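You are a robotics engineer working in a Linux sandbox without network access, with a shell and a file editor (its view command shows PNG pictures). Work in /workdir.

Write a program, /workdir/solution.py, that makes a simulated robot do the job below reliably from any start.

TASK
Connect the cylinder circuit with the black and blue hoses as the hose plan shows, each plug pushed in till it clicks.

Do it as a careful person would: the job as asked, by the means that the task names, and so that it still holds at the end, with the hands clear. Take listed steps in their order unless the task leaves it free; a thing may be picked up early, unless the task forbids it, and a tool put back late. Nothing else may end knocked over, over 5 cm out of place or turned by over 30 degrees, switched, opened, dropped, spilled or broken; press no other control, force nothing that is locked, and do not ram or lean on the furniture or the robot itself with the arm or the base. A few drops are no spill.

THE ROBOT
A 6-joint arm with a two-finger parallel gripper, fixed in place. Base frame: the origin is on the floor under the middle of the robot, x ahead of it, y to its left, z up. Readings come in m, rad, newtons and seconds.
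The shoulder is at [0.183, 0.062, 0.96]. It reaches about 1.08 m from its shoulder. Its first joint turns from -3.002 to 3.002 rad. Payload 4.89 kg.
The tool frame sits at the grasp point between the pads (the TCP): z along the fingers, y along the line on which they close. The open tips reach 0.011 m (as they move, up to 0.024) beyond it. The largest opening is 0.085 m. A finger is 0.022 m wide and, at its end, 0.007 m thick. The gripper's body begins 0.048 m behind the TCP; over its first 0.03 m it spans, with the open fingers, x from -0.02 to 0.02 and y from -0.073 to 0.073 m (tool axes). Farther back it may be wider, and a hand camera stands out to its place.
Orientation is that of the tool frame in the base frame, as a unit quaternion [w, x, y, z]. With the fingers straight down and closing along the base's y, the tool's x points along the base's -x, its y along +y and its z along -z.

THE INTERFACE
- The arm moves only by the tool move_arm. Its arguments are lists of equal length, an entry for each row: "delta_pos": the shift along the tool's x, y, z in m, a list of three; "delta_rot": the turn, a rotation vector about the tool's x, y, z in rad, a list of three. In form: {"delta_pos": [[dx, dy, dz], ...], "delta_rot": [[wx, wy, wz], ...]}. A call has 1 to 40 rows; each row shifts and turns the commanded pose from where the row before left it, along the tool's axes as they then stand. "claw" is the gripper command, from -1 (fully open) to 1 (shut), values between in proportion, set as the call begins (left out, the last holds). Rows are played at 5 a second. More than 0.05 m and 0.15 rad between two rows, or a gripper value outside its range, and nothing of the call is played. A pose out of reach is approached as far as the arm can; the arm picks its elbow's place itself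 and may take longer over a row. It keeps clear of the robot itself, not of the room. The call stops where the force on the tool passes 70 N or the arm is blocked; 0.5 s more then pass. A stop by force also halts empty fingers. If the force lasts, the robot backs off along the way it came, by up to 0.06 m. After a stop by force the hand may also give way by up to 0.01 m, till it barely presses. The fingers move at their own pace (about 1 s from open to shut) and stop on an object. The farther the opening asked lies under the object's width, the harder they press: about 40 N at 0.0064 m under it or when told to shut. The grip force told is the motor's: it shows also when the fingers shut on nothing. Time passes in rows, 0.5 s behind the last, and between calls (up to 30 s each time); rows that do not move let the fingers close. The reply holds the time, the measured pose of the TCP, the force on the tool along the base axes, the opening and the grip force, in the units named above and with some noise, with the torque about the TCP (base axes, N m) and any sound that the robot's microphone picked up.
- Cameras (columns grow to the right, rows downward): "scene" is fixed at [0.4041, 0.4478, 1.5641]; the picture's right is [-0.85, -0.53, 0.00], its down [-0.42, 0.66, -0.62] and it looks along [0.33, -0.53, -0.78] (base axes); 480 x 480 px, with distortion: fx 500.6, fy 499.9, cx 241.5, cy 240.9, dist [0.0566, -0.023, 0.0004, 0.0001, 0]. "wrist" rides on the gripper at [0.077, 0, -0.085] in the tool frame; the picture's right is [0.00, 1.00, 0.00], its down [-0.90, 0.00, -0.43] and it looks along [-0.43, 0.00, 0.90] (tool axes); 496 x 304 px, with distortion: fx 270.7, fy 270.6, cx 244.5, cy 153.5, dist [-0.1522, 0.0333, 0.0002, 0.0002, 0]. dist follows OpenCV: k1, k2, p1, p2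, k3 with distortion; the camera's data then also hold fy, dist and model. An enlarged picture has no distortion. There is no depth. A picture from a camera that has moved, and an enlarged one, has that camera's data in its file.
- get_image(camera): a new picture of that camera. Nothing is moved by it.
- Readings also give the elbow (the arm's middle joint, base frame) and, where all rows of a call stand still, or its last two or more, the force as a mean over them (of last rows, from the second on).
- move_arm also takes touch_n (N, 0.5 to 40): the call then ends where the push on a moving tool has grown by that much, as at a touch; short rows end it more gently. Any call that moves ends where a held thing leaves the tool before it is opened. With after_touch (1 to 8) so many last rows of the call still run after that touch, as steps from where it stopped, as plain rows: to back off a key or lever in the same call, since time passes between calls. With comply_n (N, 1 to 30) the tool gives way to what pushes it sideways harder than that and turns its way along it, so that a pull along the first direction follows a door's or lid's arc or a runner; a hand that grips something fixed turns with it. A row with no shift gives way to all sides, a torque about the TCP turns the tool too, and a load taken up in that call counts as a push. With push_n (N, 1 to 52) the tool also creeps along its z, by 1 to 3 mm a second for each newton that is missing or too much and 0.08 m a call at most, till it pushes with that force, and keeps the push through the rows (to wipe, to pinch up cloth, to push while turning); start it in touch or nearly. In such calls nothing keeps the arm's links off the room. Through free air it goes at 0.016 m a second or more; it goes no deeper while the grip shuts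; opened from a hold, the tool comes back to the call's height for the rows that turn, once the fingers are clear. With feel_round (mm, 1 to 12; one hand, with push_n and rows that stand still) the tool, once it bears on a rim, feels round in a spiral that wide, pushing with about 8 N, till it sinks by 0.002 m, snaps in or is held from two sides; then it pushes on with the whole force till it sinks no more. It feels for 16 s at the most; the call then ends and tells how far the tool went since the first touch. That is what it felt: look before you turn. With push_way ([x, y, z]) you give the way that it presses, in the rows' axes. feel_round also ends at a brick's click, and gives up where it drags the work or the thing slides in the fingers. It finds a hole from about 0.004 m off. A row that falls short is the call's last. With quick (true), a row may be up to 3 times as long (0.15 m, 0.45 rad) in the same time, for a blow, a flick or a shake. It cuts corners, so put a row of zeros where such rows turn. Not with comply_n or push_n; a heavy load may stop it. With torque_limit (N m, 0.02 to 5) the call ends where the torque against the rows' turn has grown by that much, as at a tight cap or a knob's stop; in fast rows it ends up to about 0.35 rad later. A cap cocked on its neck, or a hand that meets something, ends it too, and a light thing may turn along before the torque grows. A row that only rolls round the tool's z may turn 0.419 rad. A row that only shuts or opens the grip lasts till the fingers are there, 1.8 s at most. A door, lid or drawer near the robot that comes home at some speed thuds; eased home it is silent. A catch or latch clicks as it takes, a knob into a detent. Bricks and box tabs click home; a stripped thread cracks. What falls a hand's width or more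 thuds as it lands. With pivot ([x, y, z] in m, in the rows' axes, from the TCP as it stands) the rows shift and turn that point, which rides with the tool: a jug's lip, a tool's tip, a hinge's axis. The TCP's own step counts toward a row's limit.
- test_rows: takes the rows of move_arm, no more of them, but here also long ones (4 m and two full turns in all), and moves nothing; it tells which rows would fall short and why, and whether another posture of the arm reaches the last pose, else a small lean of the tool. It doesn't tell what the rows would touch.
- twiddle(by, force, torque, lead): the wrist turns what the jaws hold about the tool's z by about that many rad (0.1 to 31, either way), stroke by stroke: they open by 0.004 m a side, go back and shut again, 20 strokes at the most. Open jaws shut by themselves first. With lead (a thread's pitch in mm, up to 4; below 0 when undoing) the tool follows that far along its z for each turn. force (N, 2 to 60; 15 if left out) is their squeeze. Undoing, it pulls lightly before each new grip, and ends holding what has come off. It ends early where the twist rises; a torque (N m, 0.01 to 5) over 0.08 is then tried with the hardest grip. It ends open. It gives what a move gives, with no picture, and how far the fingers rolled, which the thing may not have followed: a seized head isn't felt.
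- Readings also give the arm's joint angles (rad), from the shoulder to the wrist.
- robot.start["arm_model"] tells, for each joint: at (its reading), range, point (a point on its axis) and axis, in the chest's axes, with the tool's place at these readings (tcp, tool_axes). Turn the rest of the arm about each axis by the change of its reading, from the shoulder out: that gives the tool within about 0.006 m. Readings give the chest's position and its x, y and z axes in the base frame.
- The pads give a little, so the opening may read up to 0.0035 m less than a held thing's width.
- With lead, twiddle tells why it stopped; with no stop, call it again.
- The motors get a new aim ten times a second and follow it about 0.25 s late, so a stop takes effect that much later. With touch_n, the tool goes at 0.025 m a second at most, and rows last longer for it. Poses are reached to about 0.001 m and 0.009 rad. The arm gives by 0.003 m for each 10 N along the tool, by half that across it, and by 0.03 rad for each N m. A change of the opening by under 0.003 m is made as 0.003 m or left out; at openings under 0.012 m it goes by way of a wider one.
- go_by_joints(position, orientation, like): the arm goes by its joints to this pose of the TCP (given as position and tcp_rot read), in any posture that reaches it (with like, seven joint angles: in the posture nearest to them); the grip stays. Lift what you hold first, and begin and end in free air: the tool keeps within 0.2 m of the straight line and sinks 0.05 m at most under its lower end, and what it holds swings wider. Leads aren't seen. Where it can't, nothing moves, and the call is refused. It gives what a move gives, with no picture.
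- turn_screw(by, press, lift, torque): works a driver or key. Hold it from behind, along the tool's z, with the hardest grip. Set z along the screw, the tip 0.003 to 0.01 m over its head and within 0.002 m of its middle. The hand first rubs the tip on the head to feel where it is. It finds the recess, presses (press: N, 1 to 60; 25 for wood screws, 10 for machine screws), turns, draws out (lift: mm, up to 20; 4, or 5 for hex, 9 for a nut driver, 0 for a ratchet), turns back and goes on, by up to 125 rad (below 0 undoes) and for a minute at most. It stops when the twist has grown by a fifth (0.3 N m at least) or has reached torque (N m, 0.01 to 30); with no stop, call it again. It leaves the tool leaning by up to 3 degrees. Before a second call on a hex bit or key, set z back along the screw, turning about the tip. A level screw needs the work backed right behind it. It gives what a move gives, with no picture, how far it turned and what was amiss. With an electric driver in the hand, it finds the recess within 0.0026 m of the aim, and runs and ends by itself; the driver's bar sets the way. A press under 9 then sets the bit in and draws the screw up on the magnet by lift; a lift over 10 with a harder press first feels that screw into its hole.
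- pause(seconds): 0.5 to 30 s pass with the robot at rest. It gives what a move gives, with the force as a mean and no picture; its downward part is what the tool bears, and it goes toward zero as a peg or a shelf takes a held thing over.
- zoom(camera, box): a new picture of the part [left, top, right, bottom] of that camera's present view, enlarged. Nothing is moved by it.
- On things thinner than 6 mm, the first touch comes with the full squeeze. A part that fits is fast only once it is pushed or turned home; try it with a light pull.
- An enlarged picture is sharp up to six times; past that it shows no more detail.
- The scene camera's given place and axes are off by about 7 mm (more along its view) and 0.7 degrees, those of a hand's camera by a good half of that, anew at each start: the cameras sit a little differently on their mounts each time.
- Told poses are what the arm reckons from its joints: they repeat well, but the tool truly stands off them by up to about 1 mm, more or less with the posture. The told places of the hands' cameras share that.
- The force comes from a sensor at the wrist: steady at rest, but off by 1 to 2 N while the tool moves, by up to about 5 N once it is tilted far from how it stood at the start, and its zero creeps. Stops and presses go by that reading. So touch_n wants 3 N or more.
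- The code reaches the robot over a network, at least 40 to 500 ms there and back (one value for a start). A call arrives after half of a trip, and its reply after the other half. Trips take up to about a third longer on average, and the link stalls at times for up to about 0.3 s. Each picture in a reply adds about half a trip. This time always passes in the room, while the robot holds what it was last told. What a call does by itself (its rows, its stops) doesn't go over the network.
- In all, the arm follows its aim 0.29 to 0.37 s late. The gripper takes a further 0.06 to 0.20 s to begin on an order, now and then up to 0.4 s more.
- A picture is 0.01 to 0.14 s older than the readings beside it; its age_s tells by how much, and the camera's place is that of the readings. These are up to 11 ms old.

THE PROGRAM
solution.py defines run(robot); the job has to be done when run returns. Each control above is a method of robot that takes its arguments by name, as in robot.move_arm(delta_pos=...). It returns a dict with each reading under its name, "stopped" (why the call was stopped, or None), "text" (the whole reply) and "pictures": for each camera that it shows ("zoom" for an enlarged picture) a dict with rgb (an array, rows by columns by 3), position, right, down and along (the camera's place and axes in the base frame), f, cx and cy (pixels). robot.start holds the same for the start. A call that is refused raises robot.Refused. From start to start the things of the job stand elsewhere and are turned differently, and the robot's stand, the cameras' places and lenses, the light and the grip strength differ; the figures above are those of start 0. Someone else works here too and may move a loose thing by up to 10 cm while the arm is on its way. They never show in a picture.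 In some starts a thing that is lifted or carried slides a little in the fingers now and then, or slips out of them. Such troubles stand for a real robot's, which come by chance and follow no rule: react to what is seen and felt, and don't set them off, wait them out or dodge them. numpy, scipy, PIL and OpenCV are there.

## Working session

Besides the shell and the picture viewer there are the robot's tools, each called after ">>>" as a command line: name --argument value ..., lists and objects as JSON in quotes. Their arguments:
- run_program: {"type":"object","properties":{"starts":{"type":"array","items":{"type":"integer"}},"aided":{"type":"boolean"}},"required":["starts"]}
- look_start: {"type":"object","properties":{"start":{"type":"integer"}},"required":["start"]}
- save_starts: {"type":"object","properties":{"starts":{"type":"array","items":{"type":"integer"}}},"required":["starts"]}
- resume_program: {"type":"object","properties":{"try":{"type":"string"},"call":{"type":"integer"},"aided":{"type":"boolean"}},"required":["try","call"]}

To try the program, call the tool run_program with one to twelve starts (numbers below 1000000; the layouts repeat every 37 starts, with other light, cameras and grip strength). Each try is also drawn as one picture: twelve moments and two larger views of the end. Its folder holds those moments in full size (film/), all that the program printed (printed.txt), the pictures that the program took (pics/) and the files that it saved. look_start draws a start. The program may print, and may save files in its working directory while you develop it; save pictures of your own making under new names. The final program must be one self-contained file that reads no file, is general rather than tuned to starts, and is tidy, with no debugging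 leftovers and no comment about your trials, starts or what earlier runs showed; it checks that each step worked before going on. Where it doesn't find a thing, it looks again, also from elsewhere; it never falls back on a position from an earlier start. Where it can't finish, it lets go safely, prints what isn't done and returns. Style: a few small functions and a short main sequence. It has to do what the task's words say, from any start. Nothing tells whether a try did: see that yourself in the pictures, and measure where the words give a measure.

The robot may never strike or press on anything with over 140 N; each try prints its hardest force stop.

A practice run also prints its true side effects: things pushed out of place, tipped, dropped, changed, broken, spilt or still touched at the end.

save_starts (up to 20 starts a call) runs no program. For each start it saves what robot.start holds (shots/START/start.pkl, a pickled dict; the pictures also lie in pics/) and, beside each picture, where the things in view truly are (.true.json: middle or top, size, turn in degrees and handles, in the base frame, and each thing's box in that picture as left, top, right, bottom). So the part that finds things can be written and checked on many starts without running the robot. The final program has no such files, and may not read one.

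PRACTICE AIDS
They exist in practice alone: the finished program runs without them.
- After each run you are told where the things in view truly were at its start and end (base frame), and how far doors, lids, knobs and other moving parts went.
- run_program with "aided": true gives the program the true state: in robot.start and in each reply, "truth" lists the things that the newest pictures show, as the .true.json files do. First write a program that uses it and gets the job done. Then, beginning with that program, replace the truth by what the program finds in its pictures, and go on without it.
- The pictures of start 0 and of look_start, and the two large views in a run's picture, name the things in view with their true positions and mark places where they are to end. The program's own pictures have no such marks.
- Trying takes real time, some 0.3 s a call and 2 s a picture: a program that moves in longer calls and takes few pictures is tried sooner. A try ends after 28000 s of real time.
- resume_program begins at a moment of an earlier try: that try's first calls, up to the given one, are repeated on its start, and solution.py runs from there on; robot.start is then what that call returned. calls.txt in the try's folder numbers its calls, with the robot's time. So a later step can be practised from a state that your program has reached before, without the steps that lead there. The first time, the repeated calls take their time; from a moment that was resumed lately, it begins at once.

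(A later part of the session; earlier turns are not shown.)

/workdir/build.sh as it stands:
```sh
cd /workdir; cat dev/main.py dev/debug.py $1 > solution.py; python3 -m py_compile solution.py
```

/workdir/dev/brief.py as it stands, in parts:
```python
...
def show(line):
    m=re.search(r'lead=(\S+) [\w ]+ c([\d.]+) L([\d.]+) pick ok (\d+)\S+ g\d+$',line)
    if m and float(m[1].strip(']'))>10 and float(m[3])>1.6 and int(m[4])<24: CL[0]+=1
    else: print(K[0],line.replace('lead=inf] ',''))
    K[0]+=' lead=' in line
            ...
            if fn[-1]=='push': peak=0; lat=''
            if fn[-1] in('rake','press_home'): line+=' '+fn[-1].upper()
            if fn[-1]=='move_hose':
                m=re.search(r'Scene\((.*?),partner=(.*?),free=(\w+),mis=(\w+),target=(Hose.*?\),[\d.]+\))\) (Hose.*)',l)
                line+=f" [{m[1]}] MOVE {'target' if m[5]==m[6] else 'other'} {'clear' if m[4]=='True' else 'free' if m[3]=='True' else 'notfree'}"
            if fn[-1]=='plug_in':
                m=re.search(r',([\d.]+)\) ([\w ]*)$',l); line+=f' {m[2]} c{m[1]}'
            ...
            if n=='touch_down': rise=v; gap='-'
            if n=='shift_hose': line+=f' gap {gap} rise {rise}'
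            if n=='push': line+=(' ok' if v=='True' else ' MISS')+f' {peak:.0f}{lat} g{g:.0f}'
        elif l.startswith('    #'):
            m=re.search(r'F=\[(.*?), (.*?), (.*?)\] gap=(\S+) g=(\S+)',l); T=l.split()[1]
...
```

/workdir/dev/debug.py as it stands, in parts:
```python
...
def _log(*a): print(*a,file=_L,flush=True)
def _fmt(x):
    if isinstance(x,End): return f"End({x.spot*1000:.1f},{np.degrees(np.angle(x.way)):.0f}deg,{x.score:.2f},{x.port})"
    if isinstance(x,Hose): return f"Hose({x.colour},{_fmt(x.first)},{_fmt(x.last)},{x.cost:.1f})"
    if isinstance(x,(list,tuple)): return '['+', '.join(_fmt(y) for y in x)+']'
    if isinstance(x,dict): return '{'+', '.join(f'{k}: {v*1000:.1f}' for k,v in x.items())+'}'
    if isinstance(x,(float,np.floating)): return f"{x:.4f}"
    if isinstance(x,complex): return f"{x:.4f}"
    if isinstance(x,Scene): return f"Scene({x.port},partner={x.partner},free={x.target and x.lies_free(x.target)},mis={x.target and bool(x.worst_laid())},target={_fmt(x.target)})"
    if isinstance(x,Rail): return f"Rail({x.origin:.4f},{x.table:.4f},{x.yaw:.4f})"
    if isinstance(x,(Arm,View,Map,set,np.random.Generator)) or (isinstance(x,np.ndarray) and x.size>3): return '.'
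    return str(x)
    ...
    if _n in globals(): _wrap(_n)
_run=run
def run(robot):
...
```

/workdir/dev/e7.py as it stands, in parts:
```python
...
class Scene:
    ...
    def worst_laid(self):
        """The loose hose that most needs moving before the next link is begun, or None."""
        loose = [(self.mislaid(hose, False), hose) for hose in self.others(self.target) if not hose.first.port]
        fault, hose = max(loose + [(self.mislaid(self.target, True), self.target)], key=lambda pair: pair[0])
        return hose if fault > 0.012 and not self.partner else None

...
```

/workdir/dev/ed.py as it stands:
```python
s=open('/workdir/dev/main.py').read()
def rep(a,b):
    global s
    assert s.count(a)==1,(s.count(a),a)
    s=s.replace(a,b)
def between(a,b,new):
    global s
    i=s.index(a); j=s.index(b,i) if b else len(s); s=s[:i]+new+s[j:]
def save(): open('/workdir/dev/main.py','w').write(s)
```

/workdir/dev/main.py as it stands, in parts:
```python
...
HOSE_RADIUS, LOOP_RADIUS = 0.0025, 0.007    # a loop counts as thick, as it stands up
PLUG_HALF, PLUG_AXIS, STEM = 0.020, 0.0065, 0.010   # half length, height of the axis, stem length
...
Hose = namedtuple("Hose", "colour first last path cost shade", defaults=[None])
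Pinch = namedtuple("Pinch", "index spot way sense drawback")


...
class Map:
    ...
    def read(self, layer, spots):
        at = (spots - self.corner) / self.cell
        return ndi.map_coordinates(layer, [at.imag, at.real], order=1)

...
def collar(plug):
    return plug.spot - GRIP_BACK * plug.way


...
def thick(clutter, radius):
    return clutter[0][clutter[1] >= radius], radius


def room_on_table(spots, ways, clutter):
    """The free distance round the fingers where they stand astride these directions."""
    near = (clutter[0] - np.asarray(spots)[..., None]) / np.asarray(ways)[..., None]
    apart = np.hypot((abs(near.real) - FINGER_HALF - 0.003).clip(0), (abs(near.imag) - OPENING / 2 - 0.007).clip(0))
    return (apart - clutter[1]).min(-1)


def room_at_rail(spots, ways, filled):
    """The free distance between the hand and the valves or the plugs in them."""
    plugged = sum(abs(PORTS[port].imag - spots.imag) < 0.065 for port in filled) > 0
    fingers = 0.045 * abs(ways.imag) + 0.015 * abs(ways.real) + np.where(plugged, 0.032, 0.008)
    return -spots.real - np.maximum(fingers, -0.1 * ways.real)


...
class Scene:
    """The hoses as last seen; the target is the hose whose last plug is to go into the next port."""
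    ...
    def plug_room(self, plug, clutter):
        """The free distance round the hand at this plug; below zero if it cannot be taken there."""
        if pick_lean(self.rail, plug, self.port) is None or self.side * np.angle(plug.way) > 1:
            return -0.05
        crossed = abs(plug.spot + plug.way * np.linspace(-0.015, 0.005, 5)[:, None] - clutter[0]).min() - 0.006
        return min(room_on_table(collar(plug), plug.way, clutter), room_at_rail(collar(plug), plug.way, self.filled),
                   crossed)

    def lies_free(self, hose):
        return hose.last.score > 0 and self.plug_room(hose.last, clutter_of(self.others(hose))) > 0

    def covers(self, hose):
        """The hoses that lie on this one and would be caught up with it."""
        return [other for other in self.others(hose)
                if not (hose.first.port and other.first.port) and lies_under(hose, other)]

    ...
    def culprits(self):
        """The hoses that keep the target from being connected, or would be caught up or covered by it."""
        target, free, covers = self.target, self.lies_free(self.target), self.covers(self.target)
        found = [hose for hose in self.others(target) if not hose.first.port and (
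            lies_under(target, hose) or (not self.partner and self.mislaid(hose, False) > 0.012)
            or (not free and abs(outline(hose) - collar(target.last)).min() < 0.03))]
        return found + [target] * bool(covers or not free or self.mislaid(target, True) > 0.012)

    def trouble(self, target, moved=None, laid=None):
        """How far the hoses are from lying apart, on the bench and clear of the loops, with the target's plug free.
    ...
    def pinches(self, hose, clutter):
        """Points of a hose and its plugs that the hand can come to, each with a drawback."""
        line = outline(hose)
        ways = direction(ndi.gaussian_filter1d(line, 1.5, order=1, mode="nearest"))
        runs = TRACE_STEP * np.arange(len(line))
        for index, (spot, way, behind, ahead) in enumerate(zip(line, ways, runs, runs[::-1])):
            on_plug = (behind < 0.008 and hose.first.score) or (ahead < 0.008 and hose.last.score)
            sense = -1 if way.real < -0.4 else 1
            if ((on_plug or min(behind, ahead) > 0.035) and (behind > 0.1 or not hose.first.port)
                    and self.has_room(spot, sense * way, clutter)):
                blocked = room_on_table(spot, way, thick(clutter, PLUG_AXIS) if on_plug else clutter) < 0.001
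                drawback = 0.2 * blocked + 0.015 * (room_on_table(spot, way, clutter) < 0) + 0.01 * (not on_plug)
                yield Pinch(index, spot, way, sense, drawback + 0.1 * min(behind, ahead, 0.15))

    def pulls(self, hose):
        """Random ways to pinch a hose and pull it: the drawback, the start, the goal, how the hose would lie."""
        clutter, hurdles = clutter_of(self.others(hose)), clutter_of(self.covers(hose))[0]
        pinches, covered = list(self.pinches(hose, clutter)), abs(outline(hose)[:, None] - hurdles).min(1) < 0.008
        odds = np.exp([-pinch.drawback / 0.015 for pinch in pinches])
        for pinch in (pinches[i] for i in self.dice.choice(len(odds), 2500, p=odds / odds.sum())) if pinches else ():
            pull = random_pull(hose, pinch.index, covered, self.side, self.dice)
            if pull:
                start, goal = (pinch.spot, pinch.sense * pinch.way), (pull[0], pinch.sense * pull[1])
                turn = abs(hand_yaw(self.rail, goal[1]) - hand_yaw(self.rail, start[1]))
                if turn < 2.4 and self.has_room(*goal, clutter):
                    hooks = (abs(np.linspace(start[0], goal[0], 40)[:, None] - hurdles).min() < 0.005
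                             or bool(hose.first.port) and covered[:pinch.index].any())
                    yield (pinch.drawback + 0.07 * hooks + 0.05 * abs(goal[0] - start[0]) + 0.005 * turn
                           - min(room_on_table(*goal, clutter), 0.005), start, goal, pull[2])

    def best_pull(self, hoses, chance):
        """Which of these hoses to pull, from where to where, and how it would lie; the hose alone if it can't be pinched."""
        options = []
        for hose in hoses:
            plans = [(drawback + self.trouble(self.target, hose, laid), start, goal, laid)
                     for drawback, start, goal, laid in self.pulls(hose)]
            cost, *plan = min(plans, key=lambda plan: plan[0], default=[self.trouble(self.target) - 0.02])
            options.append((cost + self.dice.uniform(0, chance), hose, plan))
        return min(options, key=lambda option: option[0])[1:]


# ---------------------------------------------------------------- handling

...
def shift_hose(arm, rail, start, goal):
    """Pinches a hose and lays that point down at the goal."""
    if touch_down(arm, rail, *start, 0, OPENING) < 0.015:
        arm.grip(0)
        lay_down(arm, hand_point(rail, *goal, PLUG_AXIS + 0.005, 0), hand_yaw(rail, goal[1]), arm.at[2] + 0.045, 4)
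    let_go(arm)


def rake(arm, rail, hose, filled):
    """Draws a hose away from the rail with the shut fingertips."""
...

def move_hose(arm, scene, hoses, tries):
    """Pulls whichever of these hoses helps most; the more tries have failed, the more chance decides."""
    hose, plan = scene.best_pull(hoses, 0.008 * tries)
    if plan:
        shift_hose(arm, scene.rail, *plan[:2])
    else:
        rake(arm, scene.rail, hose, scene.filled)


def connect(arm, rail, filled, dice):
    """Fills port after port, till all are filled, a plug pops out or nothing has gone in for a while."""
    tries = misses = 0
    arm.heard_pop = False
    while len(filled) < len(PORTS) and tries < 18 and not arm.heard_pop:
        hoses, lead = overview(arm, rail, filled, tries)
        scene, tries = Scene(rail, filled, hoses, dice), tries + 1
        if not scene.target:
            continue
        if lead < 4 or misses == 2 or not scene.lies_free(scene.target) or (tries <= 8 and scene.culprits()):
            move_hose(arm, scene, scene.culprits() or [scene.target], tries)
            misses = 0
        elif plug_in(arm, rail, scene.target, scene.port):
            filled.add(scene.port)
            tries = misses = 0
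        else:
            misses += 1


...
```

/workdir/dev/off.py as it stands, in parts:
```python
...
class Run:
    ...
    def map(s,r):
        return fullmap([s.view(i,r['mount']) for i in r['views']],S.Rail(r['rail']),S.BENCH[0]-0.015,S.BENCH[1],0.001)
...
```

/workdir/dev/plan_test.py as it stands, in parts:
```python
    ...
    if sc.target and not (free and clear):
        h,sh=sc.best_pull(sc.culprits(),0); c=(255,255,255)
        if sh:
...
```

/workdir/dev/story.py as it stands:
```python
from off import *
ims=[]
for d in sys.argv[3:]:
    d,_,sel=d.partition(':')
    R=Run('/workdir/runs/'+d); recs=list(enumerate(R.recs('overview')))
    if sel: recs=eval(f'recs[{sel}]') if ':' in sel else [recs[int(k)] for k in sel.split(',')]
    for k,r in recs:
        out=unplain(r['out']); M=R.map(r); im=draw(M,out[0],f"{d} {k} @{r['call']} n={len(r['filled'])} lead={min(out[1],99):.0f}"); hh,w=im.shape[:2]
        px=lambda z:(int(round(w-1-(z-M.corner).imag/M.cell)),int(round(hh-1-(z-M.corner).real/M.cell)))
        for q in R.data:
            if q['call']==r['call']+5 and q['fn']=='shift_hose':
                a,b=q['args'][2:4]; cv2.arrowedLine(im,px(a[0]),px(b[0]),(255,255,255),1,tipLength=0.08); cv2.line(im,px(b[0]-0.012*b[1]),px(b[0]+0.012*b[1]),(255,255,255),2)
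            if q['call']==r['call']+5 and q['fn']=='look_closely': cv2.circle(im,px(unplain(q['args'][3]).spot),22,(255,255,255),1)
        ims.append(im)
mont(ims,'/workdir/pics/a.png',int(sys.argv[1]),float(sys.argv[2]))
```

View /workdir/pics/a.png

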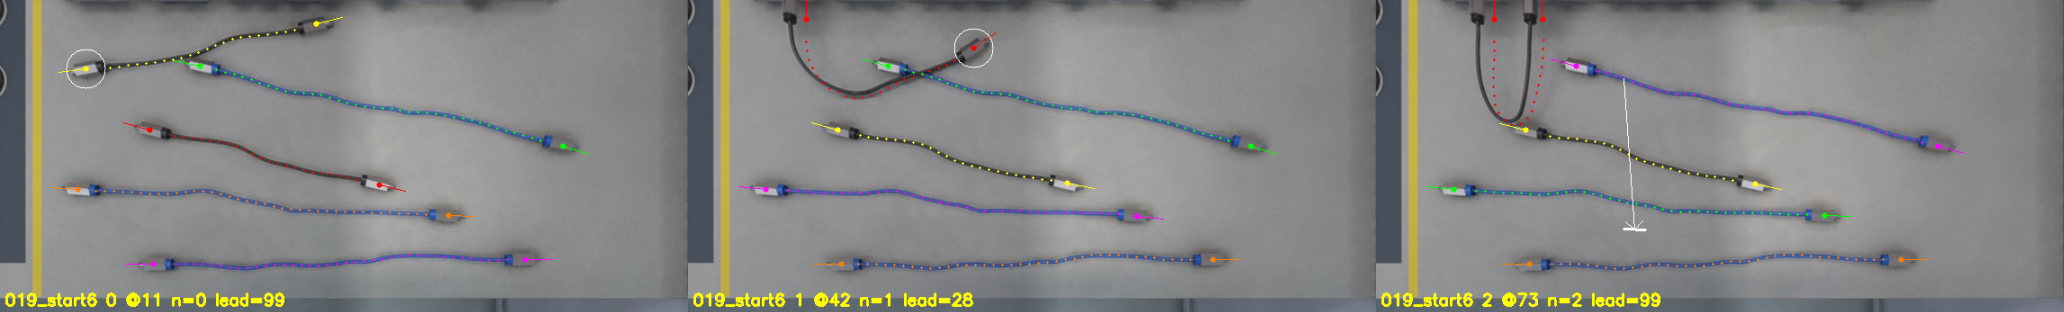

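```bash
cd /workdir/dev; python3 story.py 3 0.9 019_start6:3:6; cp ../pics/a.png ../pics/b.png
```

```text
(no output)
```

View /workdir/pics/b.png

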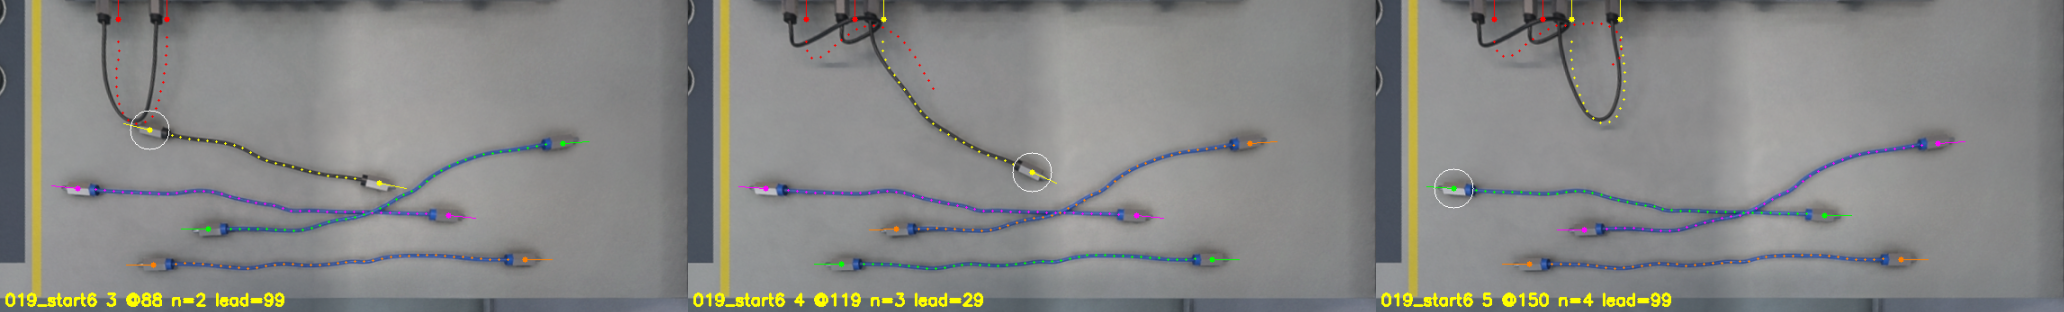

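```bash
cd /workdir/dev; cat > /tmp/p.py <<'E'
import sys; sys.path.insert(0,'/workdir/dev')
import ed
ed.between('        crossed = abs(plug.spot','    def lies_free','''        body = plug.spot + plug.way * np.linspace(-0.015, PLUG_HALF, 8)[:, None]
        return min(room_on_table(collar(plug), plug.way, clutter), room_at_rail(collar(plug), plug.way, self.filled),
                   abs(body[:5] - clutter[0]).min() - 0.006, abs(body - thick(clutter, LOOP_RADIUS)[0]).min() - 0.012)

''')
ed.save()
s=open('/workdir/dev/debug.py').read()
s=s.replace("mis={x.target and bool(x.worst_laid())},","covers={len(x.covers(x.target))},culprits={len(x.culprits())},")
s=s.replace("_run=run","""_bp=Scene.best_pull
def _best(self,hoses,chance):
    t=_time.process_time(); h,p=_bp(self,hoses,chance)
    _log('    best', 'target' if h is self.target else 'other', h.colour, f'trouble {self.trouble(self.target):.3f}', p and f'-> {self.trouble(self.target,h,p[2]):.3f} len {abs(p[0][0]-p[1][0]):.2f}', f'cpu {_time.process_time()-t:.1f}')
    return h,p
Scene.best_pull=_best
_run=run""")
open('/workdir/dev/debug.py','w').write(s)
s=open('/workdir/dev/brief.py').read()
i=s.index("                m=re.search(r'Scene"); j=s.index("            if fn[-1]=='plug_in'")
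s=s[:i]+'''                m=re.search(r'Scene\\((.*?),partner=(.*?),free=(\\w+),covers=(\\d),culprits=(\\d)',l)
                line+=f" [{m[1]}] {'free' if m[3]=='True' else 'notfree'} cov{m[4]} n{m[5]}"
'''+s[j:]
s=s.replace("        elif l.startswith('    #'):","        elif l.startswith('    best'): line+=' MOVE '+l[9:].split(' cpu')[0].replace('trouble ','').replace(' -> ','>').replace('0.','.')\n        elif l.startswith('    #'):")
s=s.replace("if n=='shift_hose': line+=f' gap {gap} rise {rise}'","if n=='shift_hose' and (gap=='-' or float(gap)<0.002 or 0.004<float(gap)<0.011): line+=f' gap {gap} rise {rise}'").replace("float(m[3])>1.6 and int(m[4])<24","float(m[3])>1.5 and int(m[4])<26")
open('/workdir/dev/brief.py','w').write(s)
E
python3 /tmp/p.py; python3 plan_test.py 3 0.8 019_start6:3 019_start3:8; sh ../build.sh
```

```text
2.9 1.1 | 3.2 4.3 | 
```

>>> run_program --starts '[3,8,10,11,12,13]' --aided true

```text
start 3: the program ran to its end; ended at 950 s after 421 calls; force stops 0; side effects: none; picture: runs/020_start3/film.png
truly, at the start (base frame, m): black hose middle [0.782, -0.008, 0.743]; black hose plug middle [0.763, 0.12, 0.746], turned -174.0 degrees; black hose plug middle [0.802, -0.137, 0.746], turned -174.0 degrees; black hose middle [0.701, -0.206, 0.743]; black hose plug middle [0.688, -0.077, 0.746], turned -179.0 degrees; black hose plug middle [0.726, -0.333, 0.746], turned -168.0 degrees; blue hose middle [0.643, -0.187, 0.743]; blue hose plug middle [0.681, 0.014, 0.746], turned 161.0 degrees; blue hose plug middle [0.606, -0.388, 0.746], turned 162.0 degrees; blue hose middle [0.588, -0.054, 0.744]; blue hose plug middle [0.568, 0.15, 0.746], turned -176.0 degrees; blue hose plug middle [0.607, -0.257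, 0.747], turned -93.0 degrees; blue hose middle [0.624, -0.066, 0.743]; blue hose plug middle [0.666, 0.134, 0.746], turned 167.0 degrees; blue hose plug middle [0.556, -0.256, 0.746], turned 156.0 degrees
truly, at the end (base frame, m): black hose middle [0.737, 0.054, 0.768]; black hose plug middle [0.809, 0.078, 0.778], turned -32.0 degrees; black hose plug middle [0.809, 0.024, 0.778], turned -92.0 degrees; black hose middle [0.737, -0.041, 0.77]; black hose plug middle [0.809, -0.008, 0.778], turned -39.0 degrees; black hose plug middle [0.808, -0.062, 0.778], turned -90.0 degrees; blue hose middle [0.711, 0.012, 0.757]; blue hose plug middle [0.808, 0.11, 0.777], turned -13.0 degrees; blue hose plug middle [0.808, -0.094, 0.778], turned -141.0 degrees; blue hose middle [0.702, -0.178, 0.758]; blue hose plug middle [0.808, -0.126, 0.778], turned -17.0 degrees; blue hose plug middle [0.808, -0.22, 0.778], turned -146.0 degrees; blue hose middle [0.706, -0.234, 0.762]; blue hose plug middle [0.809, -0.158, 0.778], turned -91.0 degrees; blue hose plug middle [0.809, -0.32, 0.778], turned -90.0 degrees
All five hoses are connected.

start 8: the program ran to its end; ended at 1234 s after 530 calls; force stops 0; side effects: none; picture: runs/020_start8/film.png
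truly, at the start (base frame, m): black hose middle [0.869, -0.132, 0.744]; black hose plug middle [0.874, -0.003, 0.746], turned 143.0 degrees; black hose plug middle [0.895, -0.258, 0.747], turned -70.0 degrees; black hose middle [0.842, -0.248, 0.743]; black hose plug middle [0.896, -0.13, 0.746], turned 153.0 degrees; black hose plug middle [0.791, -0.366, 0.746], turned 160.0 degrees; blue hose middle [0.781, -0.267, 0.743]; blue hose plug middle [0.851, -0.077, 0.746], turned 172.0 degrees; blue hose plug middle [0.723, -0.462, 0.746], turned 175.0 degrees; blue hose middle [0.806, -0.102, 0.744]; blue hose plug middle [0.81, 0.102, 0.746], turned -178.0 degrees; blue hose plug middle [0.801, -0.307, 0.746], turned -153.0 degrees; blue hose middle [0.736, -0.087, 0.743]; blue hose plug middle [0.756, 0.117, 0.746], turned 170.0 degrees; blue hose plug middle [0.717, -0.291, 0.746], turned 169.0 degrees; coil spring middle [0.683, 0.18, 0.748], turned 120.0 degrees
truly, at the end (base frame, m): black hose middle [0.838, -0.009, 0.773]; black hose plug middle [0.908, 0.027, 0.778], turned -88.0 degrees; black hose plug middle [0.909, -0.026, 0.778], turned -91.0 degrees; black hose middle [0.837, -0.089, 0.77]; black hose plug middle [0.908, -0.058, 0.778], turned 90.0 degrees; black hose plug middle [0.909, -0.112, 0.778], turned 131.0 degrees; blue hose middle [0.812, -0.042, 0.758]; blue hose plug middle [0.909, 0.06, 0.778], turned 66.0 degrees; blue hose plug middle [0.909, -0.145, 0.778], turned 105.0 degrees; blue hose middle [0.807, -0.292, 0.758]; blue hose plug middle [0.908, -0.208, 0.778], turned -22.0 degrees; blue hose plug middle [0.908, -0.37, 0.779], turned -77.0 degrees; blue hose middle [0.803, -0.217, 0.758]; blue hose plug middle [0.909,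 -0.176, 0.778], turned 88.0 degrees; blue hose plug middle [0.909, -0.27, 0.778], turned -152.0 degrees
All five hoses are connected.

start 10: the program ran to its end; ended at 1048 s after 443 calls; force stops 0; side effects: none; picture: runs/020_start10/film.png
truly, at the start (base frame, m): black hose middle [0.681, -0.154, 0.743]; black hose plug middle [0.742, -0.04, 0.746], turned 156.0 degrees; black hose plug middle [0.604, -0.257, 0.747], turned -129.0 degrees; black hose middle [0.687, -0.247, 0.744]; black hose plug middle [0.654, -0.122, 0.747], turned -75.0 degrees; black hose plug middle [0.716, -0.373, 0.746], turned -172.0 degrees; blue hose middle [0.624, -0.238, 0.743]; blue hose plug middle [0.655, -0.035, 0.746], turned 168.0 degrees; blue hose plug middle [0.595, -0.44, 0.746], turned 167.0 degrees; blue hose middle [0.679, -0.083, 0.744]; blue hose plug middle [0.641, 0.118, 0.746], turned -172.0 degrees; blue hose plug middle [0.704, -0.286, 0.746], turned -172.0 degrees; blue hose middle [0.558, -0.166, 0.743]; blue hose plug middle [0.552, 0.039, 0.746], turned 177.0 degrees; blue hose plug middle [0.565, -0.371, 0.746], turned 177.0 degrees
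truly, at the end (base frame, m): black hose middle [0.736, -0.083, 0.77]; black hose plug middle [0.809, -0.059, 0.778], turned -67.0 degrees; black hose plug middle [0.808, -0.112, 0.778], turned 159.0 degrees; black hose middle [0.737, -0.006, 0.77]; black hose plug middle [0.809, 0.028, 0.778], turned 5.0 degrees; black hose plug middle [0.809, -0.027, 0.778], turned 100.0 degrees; blue hose middle [0.703, -0.219, 0.759]; blue hose plug middle [0.809, -0.176, 0.778], turned -39.0 degrees; blue hose plug middle [0.809, -0.271, 0.778], turned 102.0 degrees; blue hose middle [0.712, -0.048, 0.758]; blue hose plug middle [0.809, 0.06, 0.778], turned 37.0 degrees; blue hose plug middle [0.808, -0.145, 0.778], turned -161.0 degrees; blue hose middle [0.706, -0.285, 0.761]; blue hose plug middle [0.809, -0.208, 0.778], turned -64.0 degrees; blue hose plug middle [0.809, -0.371, 0.778], turned -85.0 degrees
All five hoses are connected.

start 11: the program ran to its end; ended at 1259 s after 627 calls; force stops 0; side effects: none; picture: runs/020_start11/film.png
truly, at the start (base frame, m): black hose middle [0.713, -0.119, 0.745]; black hose plug middle [0.692, 0.009, 0.746], turned 7.0 degrees; black hose plug middle [0.726, -0.248, 0.746], turned -173.0 degrees; black hose middle [0.596, -0.16, 0.744]; black hose plug middle [0.644, -0.04, 0.746], turned 167.0 degrees; black hose plug middle [0.563, -0.284, 0.746], turned -176.0 degrees; blue hose middle [0.706, -0.139, 0.744]; blue hose plug middle [0.701, 0.063, 0.746], turned -169.0 degrees; blue hose plug middle [0.738, -0.336, 0.746], turned -150.0 degrees; blue hose middle [0.599, -0.199, 0.743]; blue hose plug middle [0.605, 0.003, 0.746], turned 160.0 degrees; blue hose plug middle [0.638, -0.399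, 0.746], turned -169.0 degrees; blue hose middle [0.55, -0.282, 0.743]; blue hose plug middle [0.496, -0.084, 0.746], turned -173.0 degrees; blue hose plug middle [0.607, -0.479, 0.746], turned -172.0 degrees
truly, at the end (base frame, m): black hose middle [0.687, 0.001, 0.77]; black hose plug middle [0.759, 0.028, 0.778], turned -90.0 degrees; black hose plug middle [0.759, -0.026, 0.778], turned -90.0 degrees; black hose middle [0.687, -0.091, 0.768]; black hose plug middle [0.759, -0.058, 0.778], turned -37.0 degrees; black hose plug middle [0.759, -0.112, 0.778], turned -140.0 degrees; blue hose middle [0.655, -0.284, 0.763]; blue hose plug middle [0.758, -0.208, 0.778], turned -91.0 degrees; blue hose plug middle [0.758, -0.37, 0.778], turned -92.0 degrees; blue hose middle [0.653, -0.226, 0.758]; blue hose plug middle [0.759, -0.176, 0.778], turned 1.0 degrees; blue hose plug middle [0.759, -0.27, 0.778], turned -67.0 degrees; blue hose middle [0.662, -0.038, 0.758]; blue hose plug middle [0.758, 0.06, 0.778], turned 62.0 degrees; blue hose plug middle [0.759, -0.144, 0.778], turned 146.0 degrees
All five hoses are connected.

start 12: the program ran to its end; ended at 666 s after 347 calls; force stops 0; side effects: none; picture: runs/020_start12/film.png
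truly, at the start (base frame, m): black hose middle [0.808, -0.088, 0.743]; black hose plug middle [0.809, 0.042, 0.746], turned 177.0 degrees; black hose plug middle [0.806, -0.217, 0.746], turned 177.0 degrees; black hose middle [0.839, -0.225, 0.743]; black hose plug middle [0.896, -0.108, 0.746], turned 152.0 degrees; black hose plug middle [0.782, -0.341, 0.746], turned 152.0 degrees; blue hose middle [0.728, -0.054, 0.743]; blue hose plug middle [0.706, 0.15, 0.746], turned -179.0 degrees; blue hose plug middle [0.749, -0.258, 0.746], turned -179.0 degrees; blue hose middle [0.682, -0.05, 0.743]; blue hose plug middle [0.665, 0.154, 0.746], turned 179.0 degrees; blue hose plug middle [0.699, -0.254, 0.746], turned 179.0 degrees; blue hose middle [0.656, -0.123, 0.743]; blue hose plug middle [0.655, 0.081, 0.746], turned 175.0 degrees; blue hose plug middle [0.656, -0.328, 0.746], turned 175.0 degrees
truly, at the end (base frame, m): black hose middle [0.836, 0.054, 0.77]; black hose plug middle [0.908, 0.078, 0.778], turned -19.0 degrees; black hose plug middle [0.908, 0.024, 0.778], turned -78.0 degrees; black hose middle [0.837, -0.042, 0.77]; black hose plug middle [0.909, -0.008, 0.778], turned -42.0 degrees; black hose plug middle [0.909, -0.062, 0.778], turned -62.0 degrees; blue hose middle [0.812, 0.011, 0.758]; blue hose plug middle [0.909, 0.109, 0.778], turned 32.0 degrees; blue hose plug middle [0.909, -0.094, 0.778], turned -150.0 degrees; blue hose middle [0.802, -0.18, 0.759]; blue hose plug middle [0.908, -0.127, 0.778], turned 0.0 degrees; blue hose plug middle [0.908, -0.22, 0.778], turned 151.0 degrees; blue hose middle [0.806, -0.234, 0.761]; blue hose plug middle [0.909, -0.158, 0.778], turned -113.0 degrees; blue hose plug middle [0.909,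 -0.321, 0.778], turned -85.0 degrees
All five hoses are connected.

start 13: the program ran to its end; ended at 672 s after 335 calls; force stops 0; side effects: none; picture: runs/020_start13/film.png
truly, at the start (base frame, m): black hose middle [0.75, -0.047, 0.743]; black hose plug middle [0.71, 0.076, 0.746], turned -164.0 degrees; black hose plug middle [0.79, -0.17, 0.746], turned -164.0 degrees; black hose middle [0.742, -0.258, 0.743]; black hose plug middle [0.702, -0.134, 0.746], turned -164.0 degrees; black hose plug middle [0.782, -0.381, 0.746], turned -164.0 degrees; blue hose middle [0.658, -0.288, 0.743]; blue hose plug middle [0.665, -0.083, 0.746], turned 171.0 degrees; blue hose plug middle [0.65, -0.492, 0.746], turned 171.0 degrees; blue hose middle [0.582, -0.113, 0.743]; blue hose plug middle [0.53, 0.085, 0.746], turned -175.0 degrees; blue hose plug middle [0.647, -0.308, 0.746], turned -168.0 degrees; blue hose middle [0.581, -0.215, 0.743]; blue hose plug middle [0.528, -0.017, 0.746], turned -168.0 degrees; blue hose plug middle [0.623, -0.415, 0.746], turned -175.0 degrees
truly, at the end (base frame, m): black hose middle [0.736, 0.006, 0.771]; black hose plug middle [0.809, 0.028, 0.778], turned -80.0 degrees; black hose plug middle [0.809, -0.026, 0.778], turned -91.0 degrees; black hose middle [0.737, -0.09, 0.768]; black hose plug middle [0.809, -0.058, 0.778], turned 66.0 degrees; black hose plug middle [0.809, -0.112, 0.778], turned -103.0 degrees; blue hose middle [0.712, -0.038, 0.758]; blue hose plug middle [0.808, 0.06, 0.778], turned 0.0 degrees; blue hose plug middle [0.809, -0.144, 0.778], turned -92.0 degrees; blue hose middle [0.707, -0.292, 0.759]; blue hose plug middle [0.809, -0.207, 0.778], turned -82.0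 degrees; blue hose plug middle [0.808, -0.371, 0.778], turned -173.0 degrees; blue hose middle [0.703, -0.217, 0.758]; blue hose plug middle [0.809, -0.176, 0.778], turned -90.0 degrees; blue hose plug middle [0.809, -0.27, 0.778], turned -162.0 degrees
All five hoses are connected.
```

```bash
cd /workdir/dev; python3 brief.py 020_start{3,8,10,11,12,13}
```

```text
== 020_start3 Rail(0.8200+0.1085j,0.7376,-0.0039)
0 @11 [P2] notfree cov0 n1 MOVE target black .153>.085 len .07
2 @57 lead=27.0 [start 1] notfree cov0 n1 MOVE target black .128>.071 len .03
6 @165 [P1] free cov0 n1 MOVE other blue .144>.097 len .17
7 @180 [P1] notfree cov0 n1 MOVE target blue .093>.041 len .10
11 @288 lead=20.8 [A] notfree cov0 n2 MOVE target blue .046>-.020 len .08
12 @303 lead=16.7 [A] free cov1 n2 MOVE target blue .077>-.020 len .01
16 @414 PLAY {0.6,-0.2,-0.0,0.8,-0.0,0.8,0.8,-0.2,0.2,-0.2}
   clean: 10 t=949.5
== 020_start8 Rail(0.9188+0.0597j,0.7388,-0.0016)
0 @11 [P2] notfree cov0 n2 MOVE other blue .337>.214 len .19
1 @26 [P2] notfree cov0 n1 MOVE target black .227>.164 len .08
3 @73 lead=25.3 [start 1] notfree cov0 n2 MOVE target black .201>.148 len .04
4 @88 lead=25.1 [start 1] free cov1 n2 MOVE other blue .208>.116 len .08 [STOP carry:  in row 4: the force on the tool ch]
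5 @103 lead=24.9 [start 1] notfree cov2 n3 MOVE other blue .310>.160 len .22
6 @118 lead=17.3 [start 1] notfree cov0 n2 MOVE target black .185>.122 len .03
8 @165 [start 2] notfree cov0 n2 MOVE target black .238>.147 len .12
9 @180 [start 2] free cov0 n1 MOVE other blue .155>.078 len .17
13 @289 lead=21.4 [valve 1] notfree cov1 n3 MOVE other blue .188>.115 len .03
14 @304 lead=20.9 [valve 1] notfree cov1 n3 MOVE other blue .120>.049 len .02
15 @319 lead=19.2 [valve 1] notfree cov0 n3 MOVE target blue .051>-.001 len .05 [STOP carry:  in row 7: the force on the tool ch]
17 @365 [valve 4] notfree cov0 n2 MOVE target blue .054>-.010 len .14
18 @380 [valve 4] free cov0 n1 MOVE other blue .059>-.011 len .14
23 @523 PLAY {-0.2,-0.2,-0.2,-0.0,0.8,-0.0,-0.0,0.4,0.2,-1.2}
   clean: 10 t=1233.7
== 020_start10 Rail(0.8179+0.0602j,0.7391,-0.0006)
0 @11 [P2] free cov0 n1 MOVE other black .198>.113 len .21
1 @26 [P2] notfree cov1 n3 MOVE target black .254>.123 len .20
2 @41 [P2] notfree cov1 n3 MOVE target black .268>.100 len .30
4 @88 lead=26.9 [start 1] notfree cov0 n3 MOVE target black .158>.090 len .05
6 @135 [start 2] notfree cov1 n2 MOVE other blue .194>.032 len .07
7 @150 start 2 c1.5 L1.48 pick ok 19(-2,2) g42
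8 @182 lead=25.1 [valve 14] notfree cov0 n2 MOVE target black .098>.028 len .13
10 @229 [P1] free cov0 n1 MOVE other blue .032>-.012 len .04
17 @436 PLAY {-0.2,-0.2,-0.2,0.2,0.4,-0.0,-0.0,-0.0,-0.4,-0.0}
   clean: 9 t=1047.6
== 020_start11 Rail(0.7697+0.0595j,0.7397,-0.0027)
0 @11 [P2] free cov0 n2 MOVE other blue .178>.145 len .07
1 @26 [P2] free cov1 n3 MOVE target black .149>.094 len .06
2 @41 [P2] free cov0 n2 MOVE other black .097>.060 len .08
3 @56 [P2] free cov0 n1 MOVE other blue .058>.024 len .06
6 @133 [start 2] free cov0 n1 MOVE other blue .064>.020 len .21
8 @179 lead=27.7 [valve 14] notfree cov0 n3 MOVE target black .086>.016 len .09
10 @225 [P1] free cov0 n2 MOVE other blue .069>.047 len .03
11 @240 [P1] free cov0 n2 MOVE other blue .065>.056 len .06
12 @255 [P1] free cov0 n1 MOVE other blue .027>.101 len .05
13 @270 [P1] free cov0 n1 MOVE other blue .059>.046 len .03
14 @285 [P1] free cov0 n1 MOVE other blue .040>.038 len .02
15 @300 [P1] free cov0 n1 MOVE other blue .045>.048 len .02
16 @315 [P1] free cov0 n1 MOVE other blue .049>.038 len .04
17 @330 [P1] free cov0 n1 MOVE other blue .039>.033 len .02
19 @375 lead=17.6 [valve 1] notfree cov0 n3 MOVE target blue .096>.025 len .07
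21 @421 [valve 4] notfree cov0 n2 MOVE target blue .096>.033 len .05
22 @436 [valve 4] free cov0 n1 MOVE other blue .035>.036 len .08
23 @451 [valve 4] free cov0 n1 MOVE other blue .190>.106 len .28
24 @466 [valve 4] free cov0 n1 MOVE other blue .016>.035 len .12
28 @574 lead=26.4 [B] notfree cov0 n1 MOVE target blue .095>-.020 len .04
30 @620 PLAY {0.4,-0.2,0.6,0.6,0.6,0.6,0.6,0.2,-0.2,-0.0}
   clean: 10 t=1258.7
== 020_start12 Rail(0.9185+0.1105j,0.7383,-0.0000)
2 @73 [start 2] notfree cov0 n1 MOVE target black .171>.082 len .08
11 @340 PLAY {0.6,0.2,0.2,-0.0,-0.4,0.2,0.4,-0.0,0.6,-0.0}
   clean: 10 t=665.5
== 020_start13 Rail(0.8189+0.0590j,0.7393,-0.0011)
10 @328 PLAY {-0.0,-0.4,-0.0,0.4,0.6,-0.0,-0.2,-0.0,0.4,0.8}
   clean: 10 t=671.5
```

```bash
cd /workdir/dev; python3 story.py 3 0.8 020_start11:10,11,12,13,15,18,21,22,23,24,25 020_start8:4
```

```text
(no output)
```

View /workdir/pics/a.png

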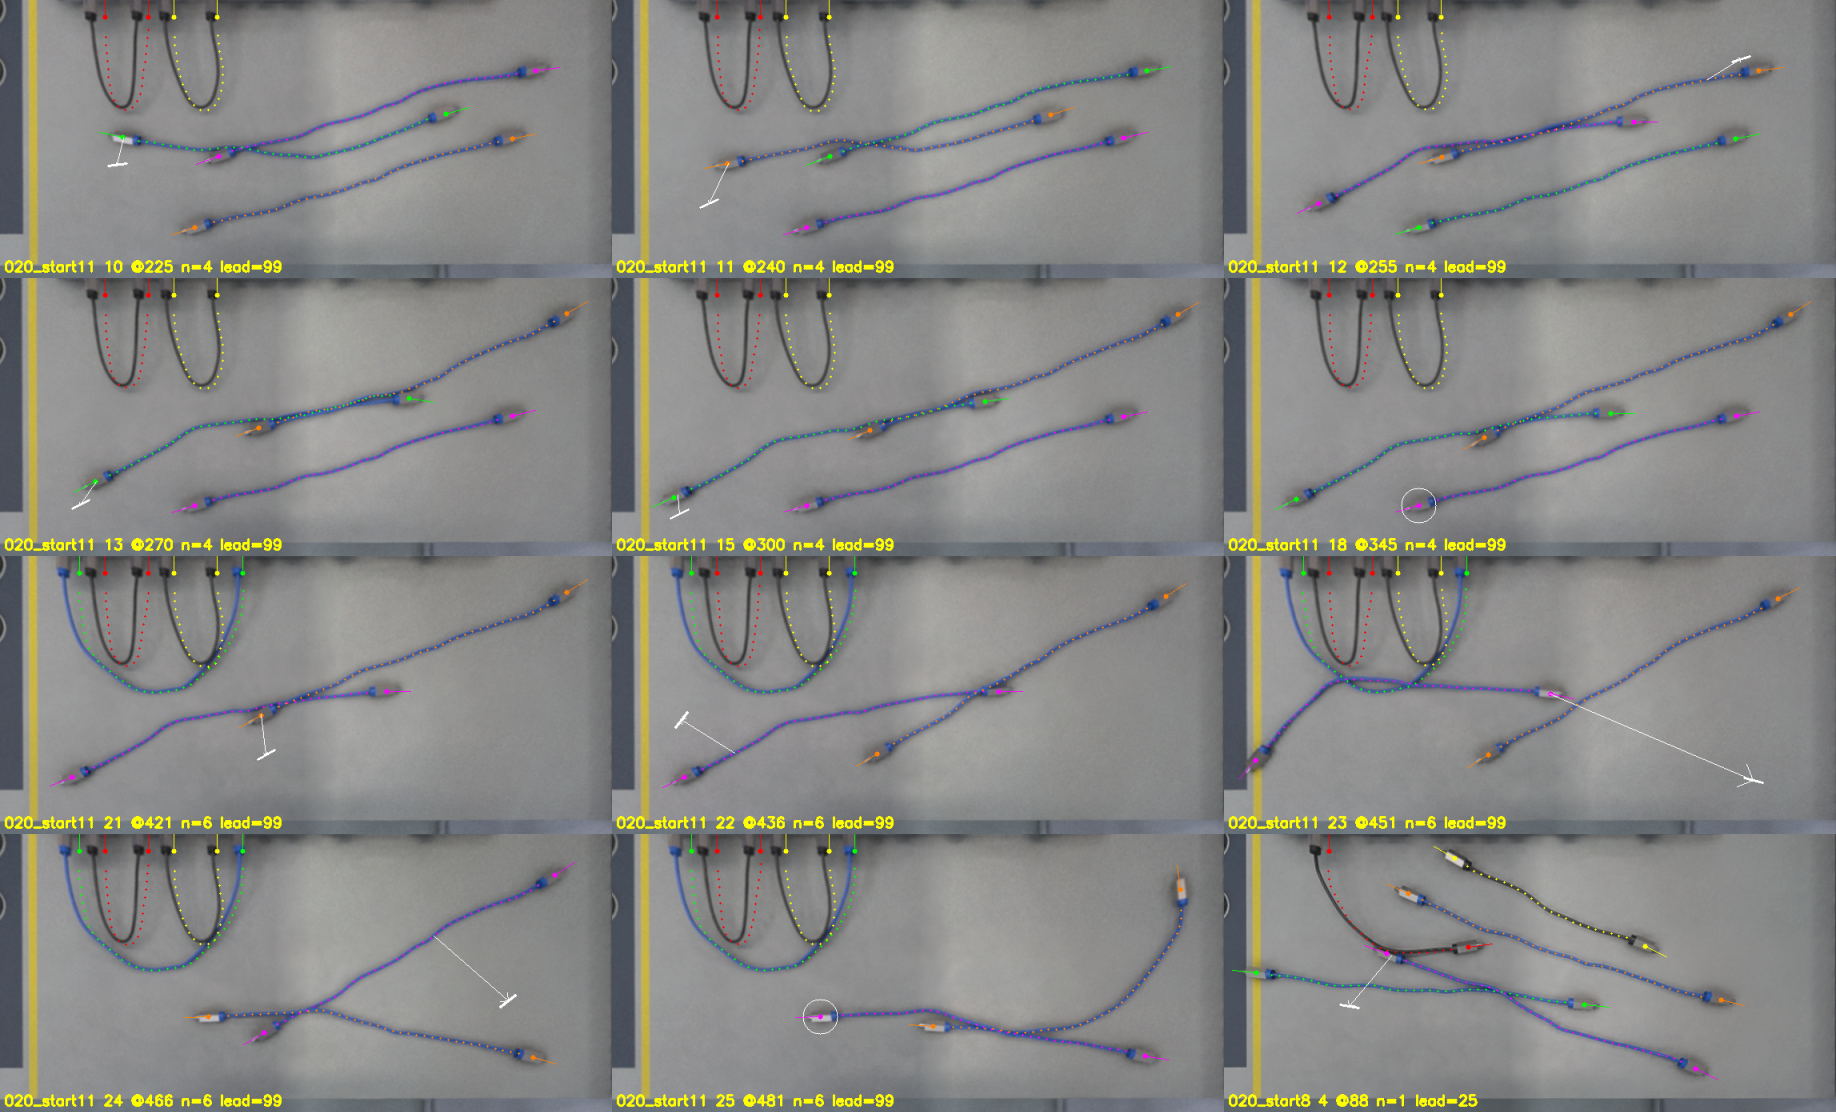

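```bash
cd /workdir/dev; cat > /tmp/p.py <<'E'
import sys; sys.path.insert(0,'/workdir/dev')
import ed
ed.between('    def best_pull(','# ---------------------------------------------------------------- handling','''    def best_pull(self, hose):
        """The pull of this hose that leaves the least trouble; without start and goal if it can't be pinched."""
        now = self.trouble(self.target)
        pulls = (pull._replace(gain=pull.gain + now - self.trouble(self.target, hose, pull.laid)) for pull in self.pulls(hose))
        return max(pulls, key=lambda pull: pull.gain, default=Pull(0.02, None, None, hose))


''')
ed.rep('''"""Random ways to pinch a hose and pull it: the drawback, the start, the goal, how the hose would lie."""''','''"""Random ways to pinch a hose and pull it; their gain counts only the drawbacks so far."""''')
ed.rep('''                    yield (pinch.drawback + 0.07 * hooks + 0.05 * abs(goal[0] - start[0]) + 0.005 * turn
                           - min(room_on_table(*goal, clutter), 0.005), start, goal, pull[2])
''','''                    yield Pull(min(room_on_table(*goal, clutter), 0.005) - pinch.drawback - 0.07 * hooks
                               - 0.05 * abs(goal[0] - start[0]) - 0.005 * turn, start, goal, pull[2])
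''')
ed.rep('Pinch = namedtuple("Pinch", "index spot way sense drawback")','Pinch = namedtuple("Pinch", "index spot way sense drawback")\nPull = namedtuple("Pull", "gain start goal laid")')
ed.rep("0.2 * blocked + 0.015 * (room","0.2 * blocked + 0.025 * (room")
ed.between('def move_hose(','def connect(','''def move_hose(arm, scene, needed, chance):
    """Pulls the hose that it helps most to pull, give or take chance; false if that is neither needed nor much help."""
    pulls = [scene.best_pull(hose) for hose in scene.culprits() or [scene.target] * needed]
    pulls = [pull for pull in pulls if needed or pull.gain > 0.015]
    if pulls:
        pull = max(pulls, key=lambda pull: pull.gain + scene.dice.uniform(0, chance))
        if pull.start:
            shift_hose(arm, scene.rail, pull.start, pull.goal)
        else:
            rake(arm, scene.rail, pull.laid, scene.filled)
    return bool(pulls)


''')
ed.between('        if lead < 4 or misses == 2','            misses = 0\n        elif','''        needed = bool(lead < 4 or misses == 2 or not scene.lies_free(scene.target))
        if (needed or tries <= 8) and move_hose(arm, scene, needed, 0.008 * tries):
''')
ed.save()
s=open('/workdir/dev/debug.py').read()
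i=s.index('_bp=Scene'); j=s.index('_run=run')
s=s[:i]+"""_bp=Scene.best_pull
def _best(self,hose):
    p=_bp(self,hose)
    _log('    best', 'T' if hose is self.target else hose.colour[:3], f'{p.gain*1000:.0f}', f'({abs(p.start[0]-p.goal[0])*100:.0f}cm)' if p.start else '(none)')
    return p
Scene.best_pull=_best
"""+s[j:]
open('/workdir/dev/debug.py','w').write(s)
s=open('/workdir/dev/brief.py').read()
s=s.replace("""line+=f" [{m[1]}] {'free' if m[3]=='True' else 'notfree'} cov{m[4]} n{m[5]}\"""","""line+=f" [{m[1]}] {'free' if m[3]=='True' else 'notfree'} cov{m[4]}" if m[5]!='0' else ''""")
i=s.index("        elif l.startswith('    best')"); j=s.index("        elif l.startswith('    #')")
s=s[:i]+"        elif l.startswith('    best'): line+=' '+l[9:].replace(' ','')\n"+s[j:]
s=s.replace("if fn[-1] in('rake','press_home')","if fn[-1] in('rake','press_home','shift_hose')").replace("line+=' '+fn[-1].upper()","line+=' '+fn[-1].upper()[:5]").replace("float(m[3])>1.5","float(m[3])>1.45")
open('/workdir/dev/brief.py','w').write(s)
s=open('/workdir/dev/plan_test.py').read()
s=s.replace("h,sh=sc.best_pull(sc.culprits(),0); c=","p=max(map(sc.best_pull,sc.culprits()),key=lambda p:p.gain); h=p.laid; sh=p.start and p[1:]; print(round(p.gain,3),end=' '); c=")
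open('/workdir/dev/plan_test.py','w').write(s)
E
python3 /tmp/p.py; python3 plan_test.py 3 0.8 020_start11:10,12,22,23 020_start8:4; sh ../build.sh
```

```text
0.024 3.3 1.7 | -0.087 3.2 0.7 | -0.045 3.1 0.7 | 0.072 3.6 0.8 | 0.065 3.7 5.6 | 
```

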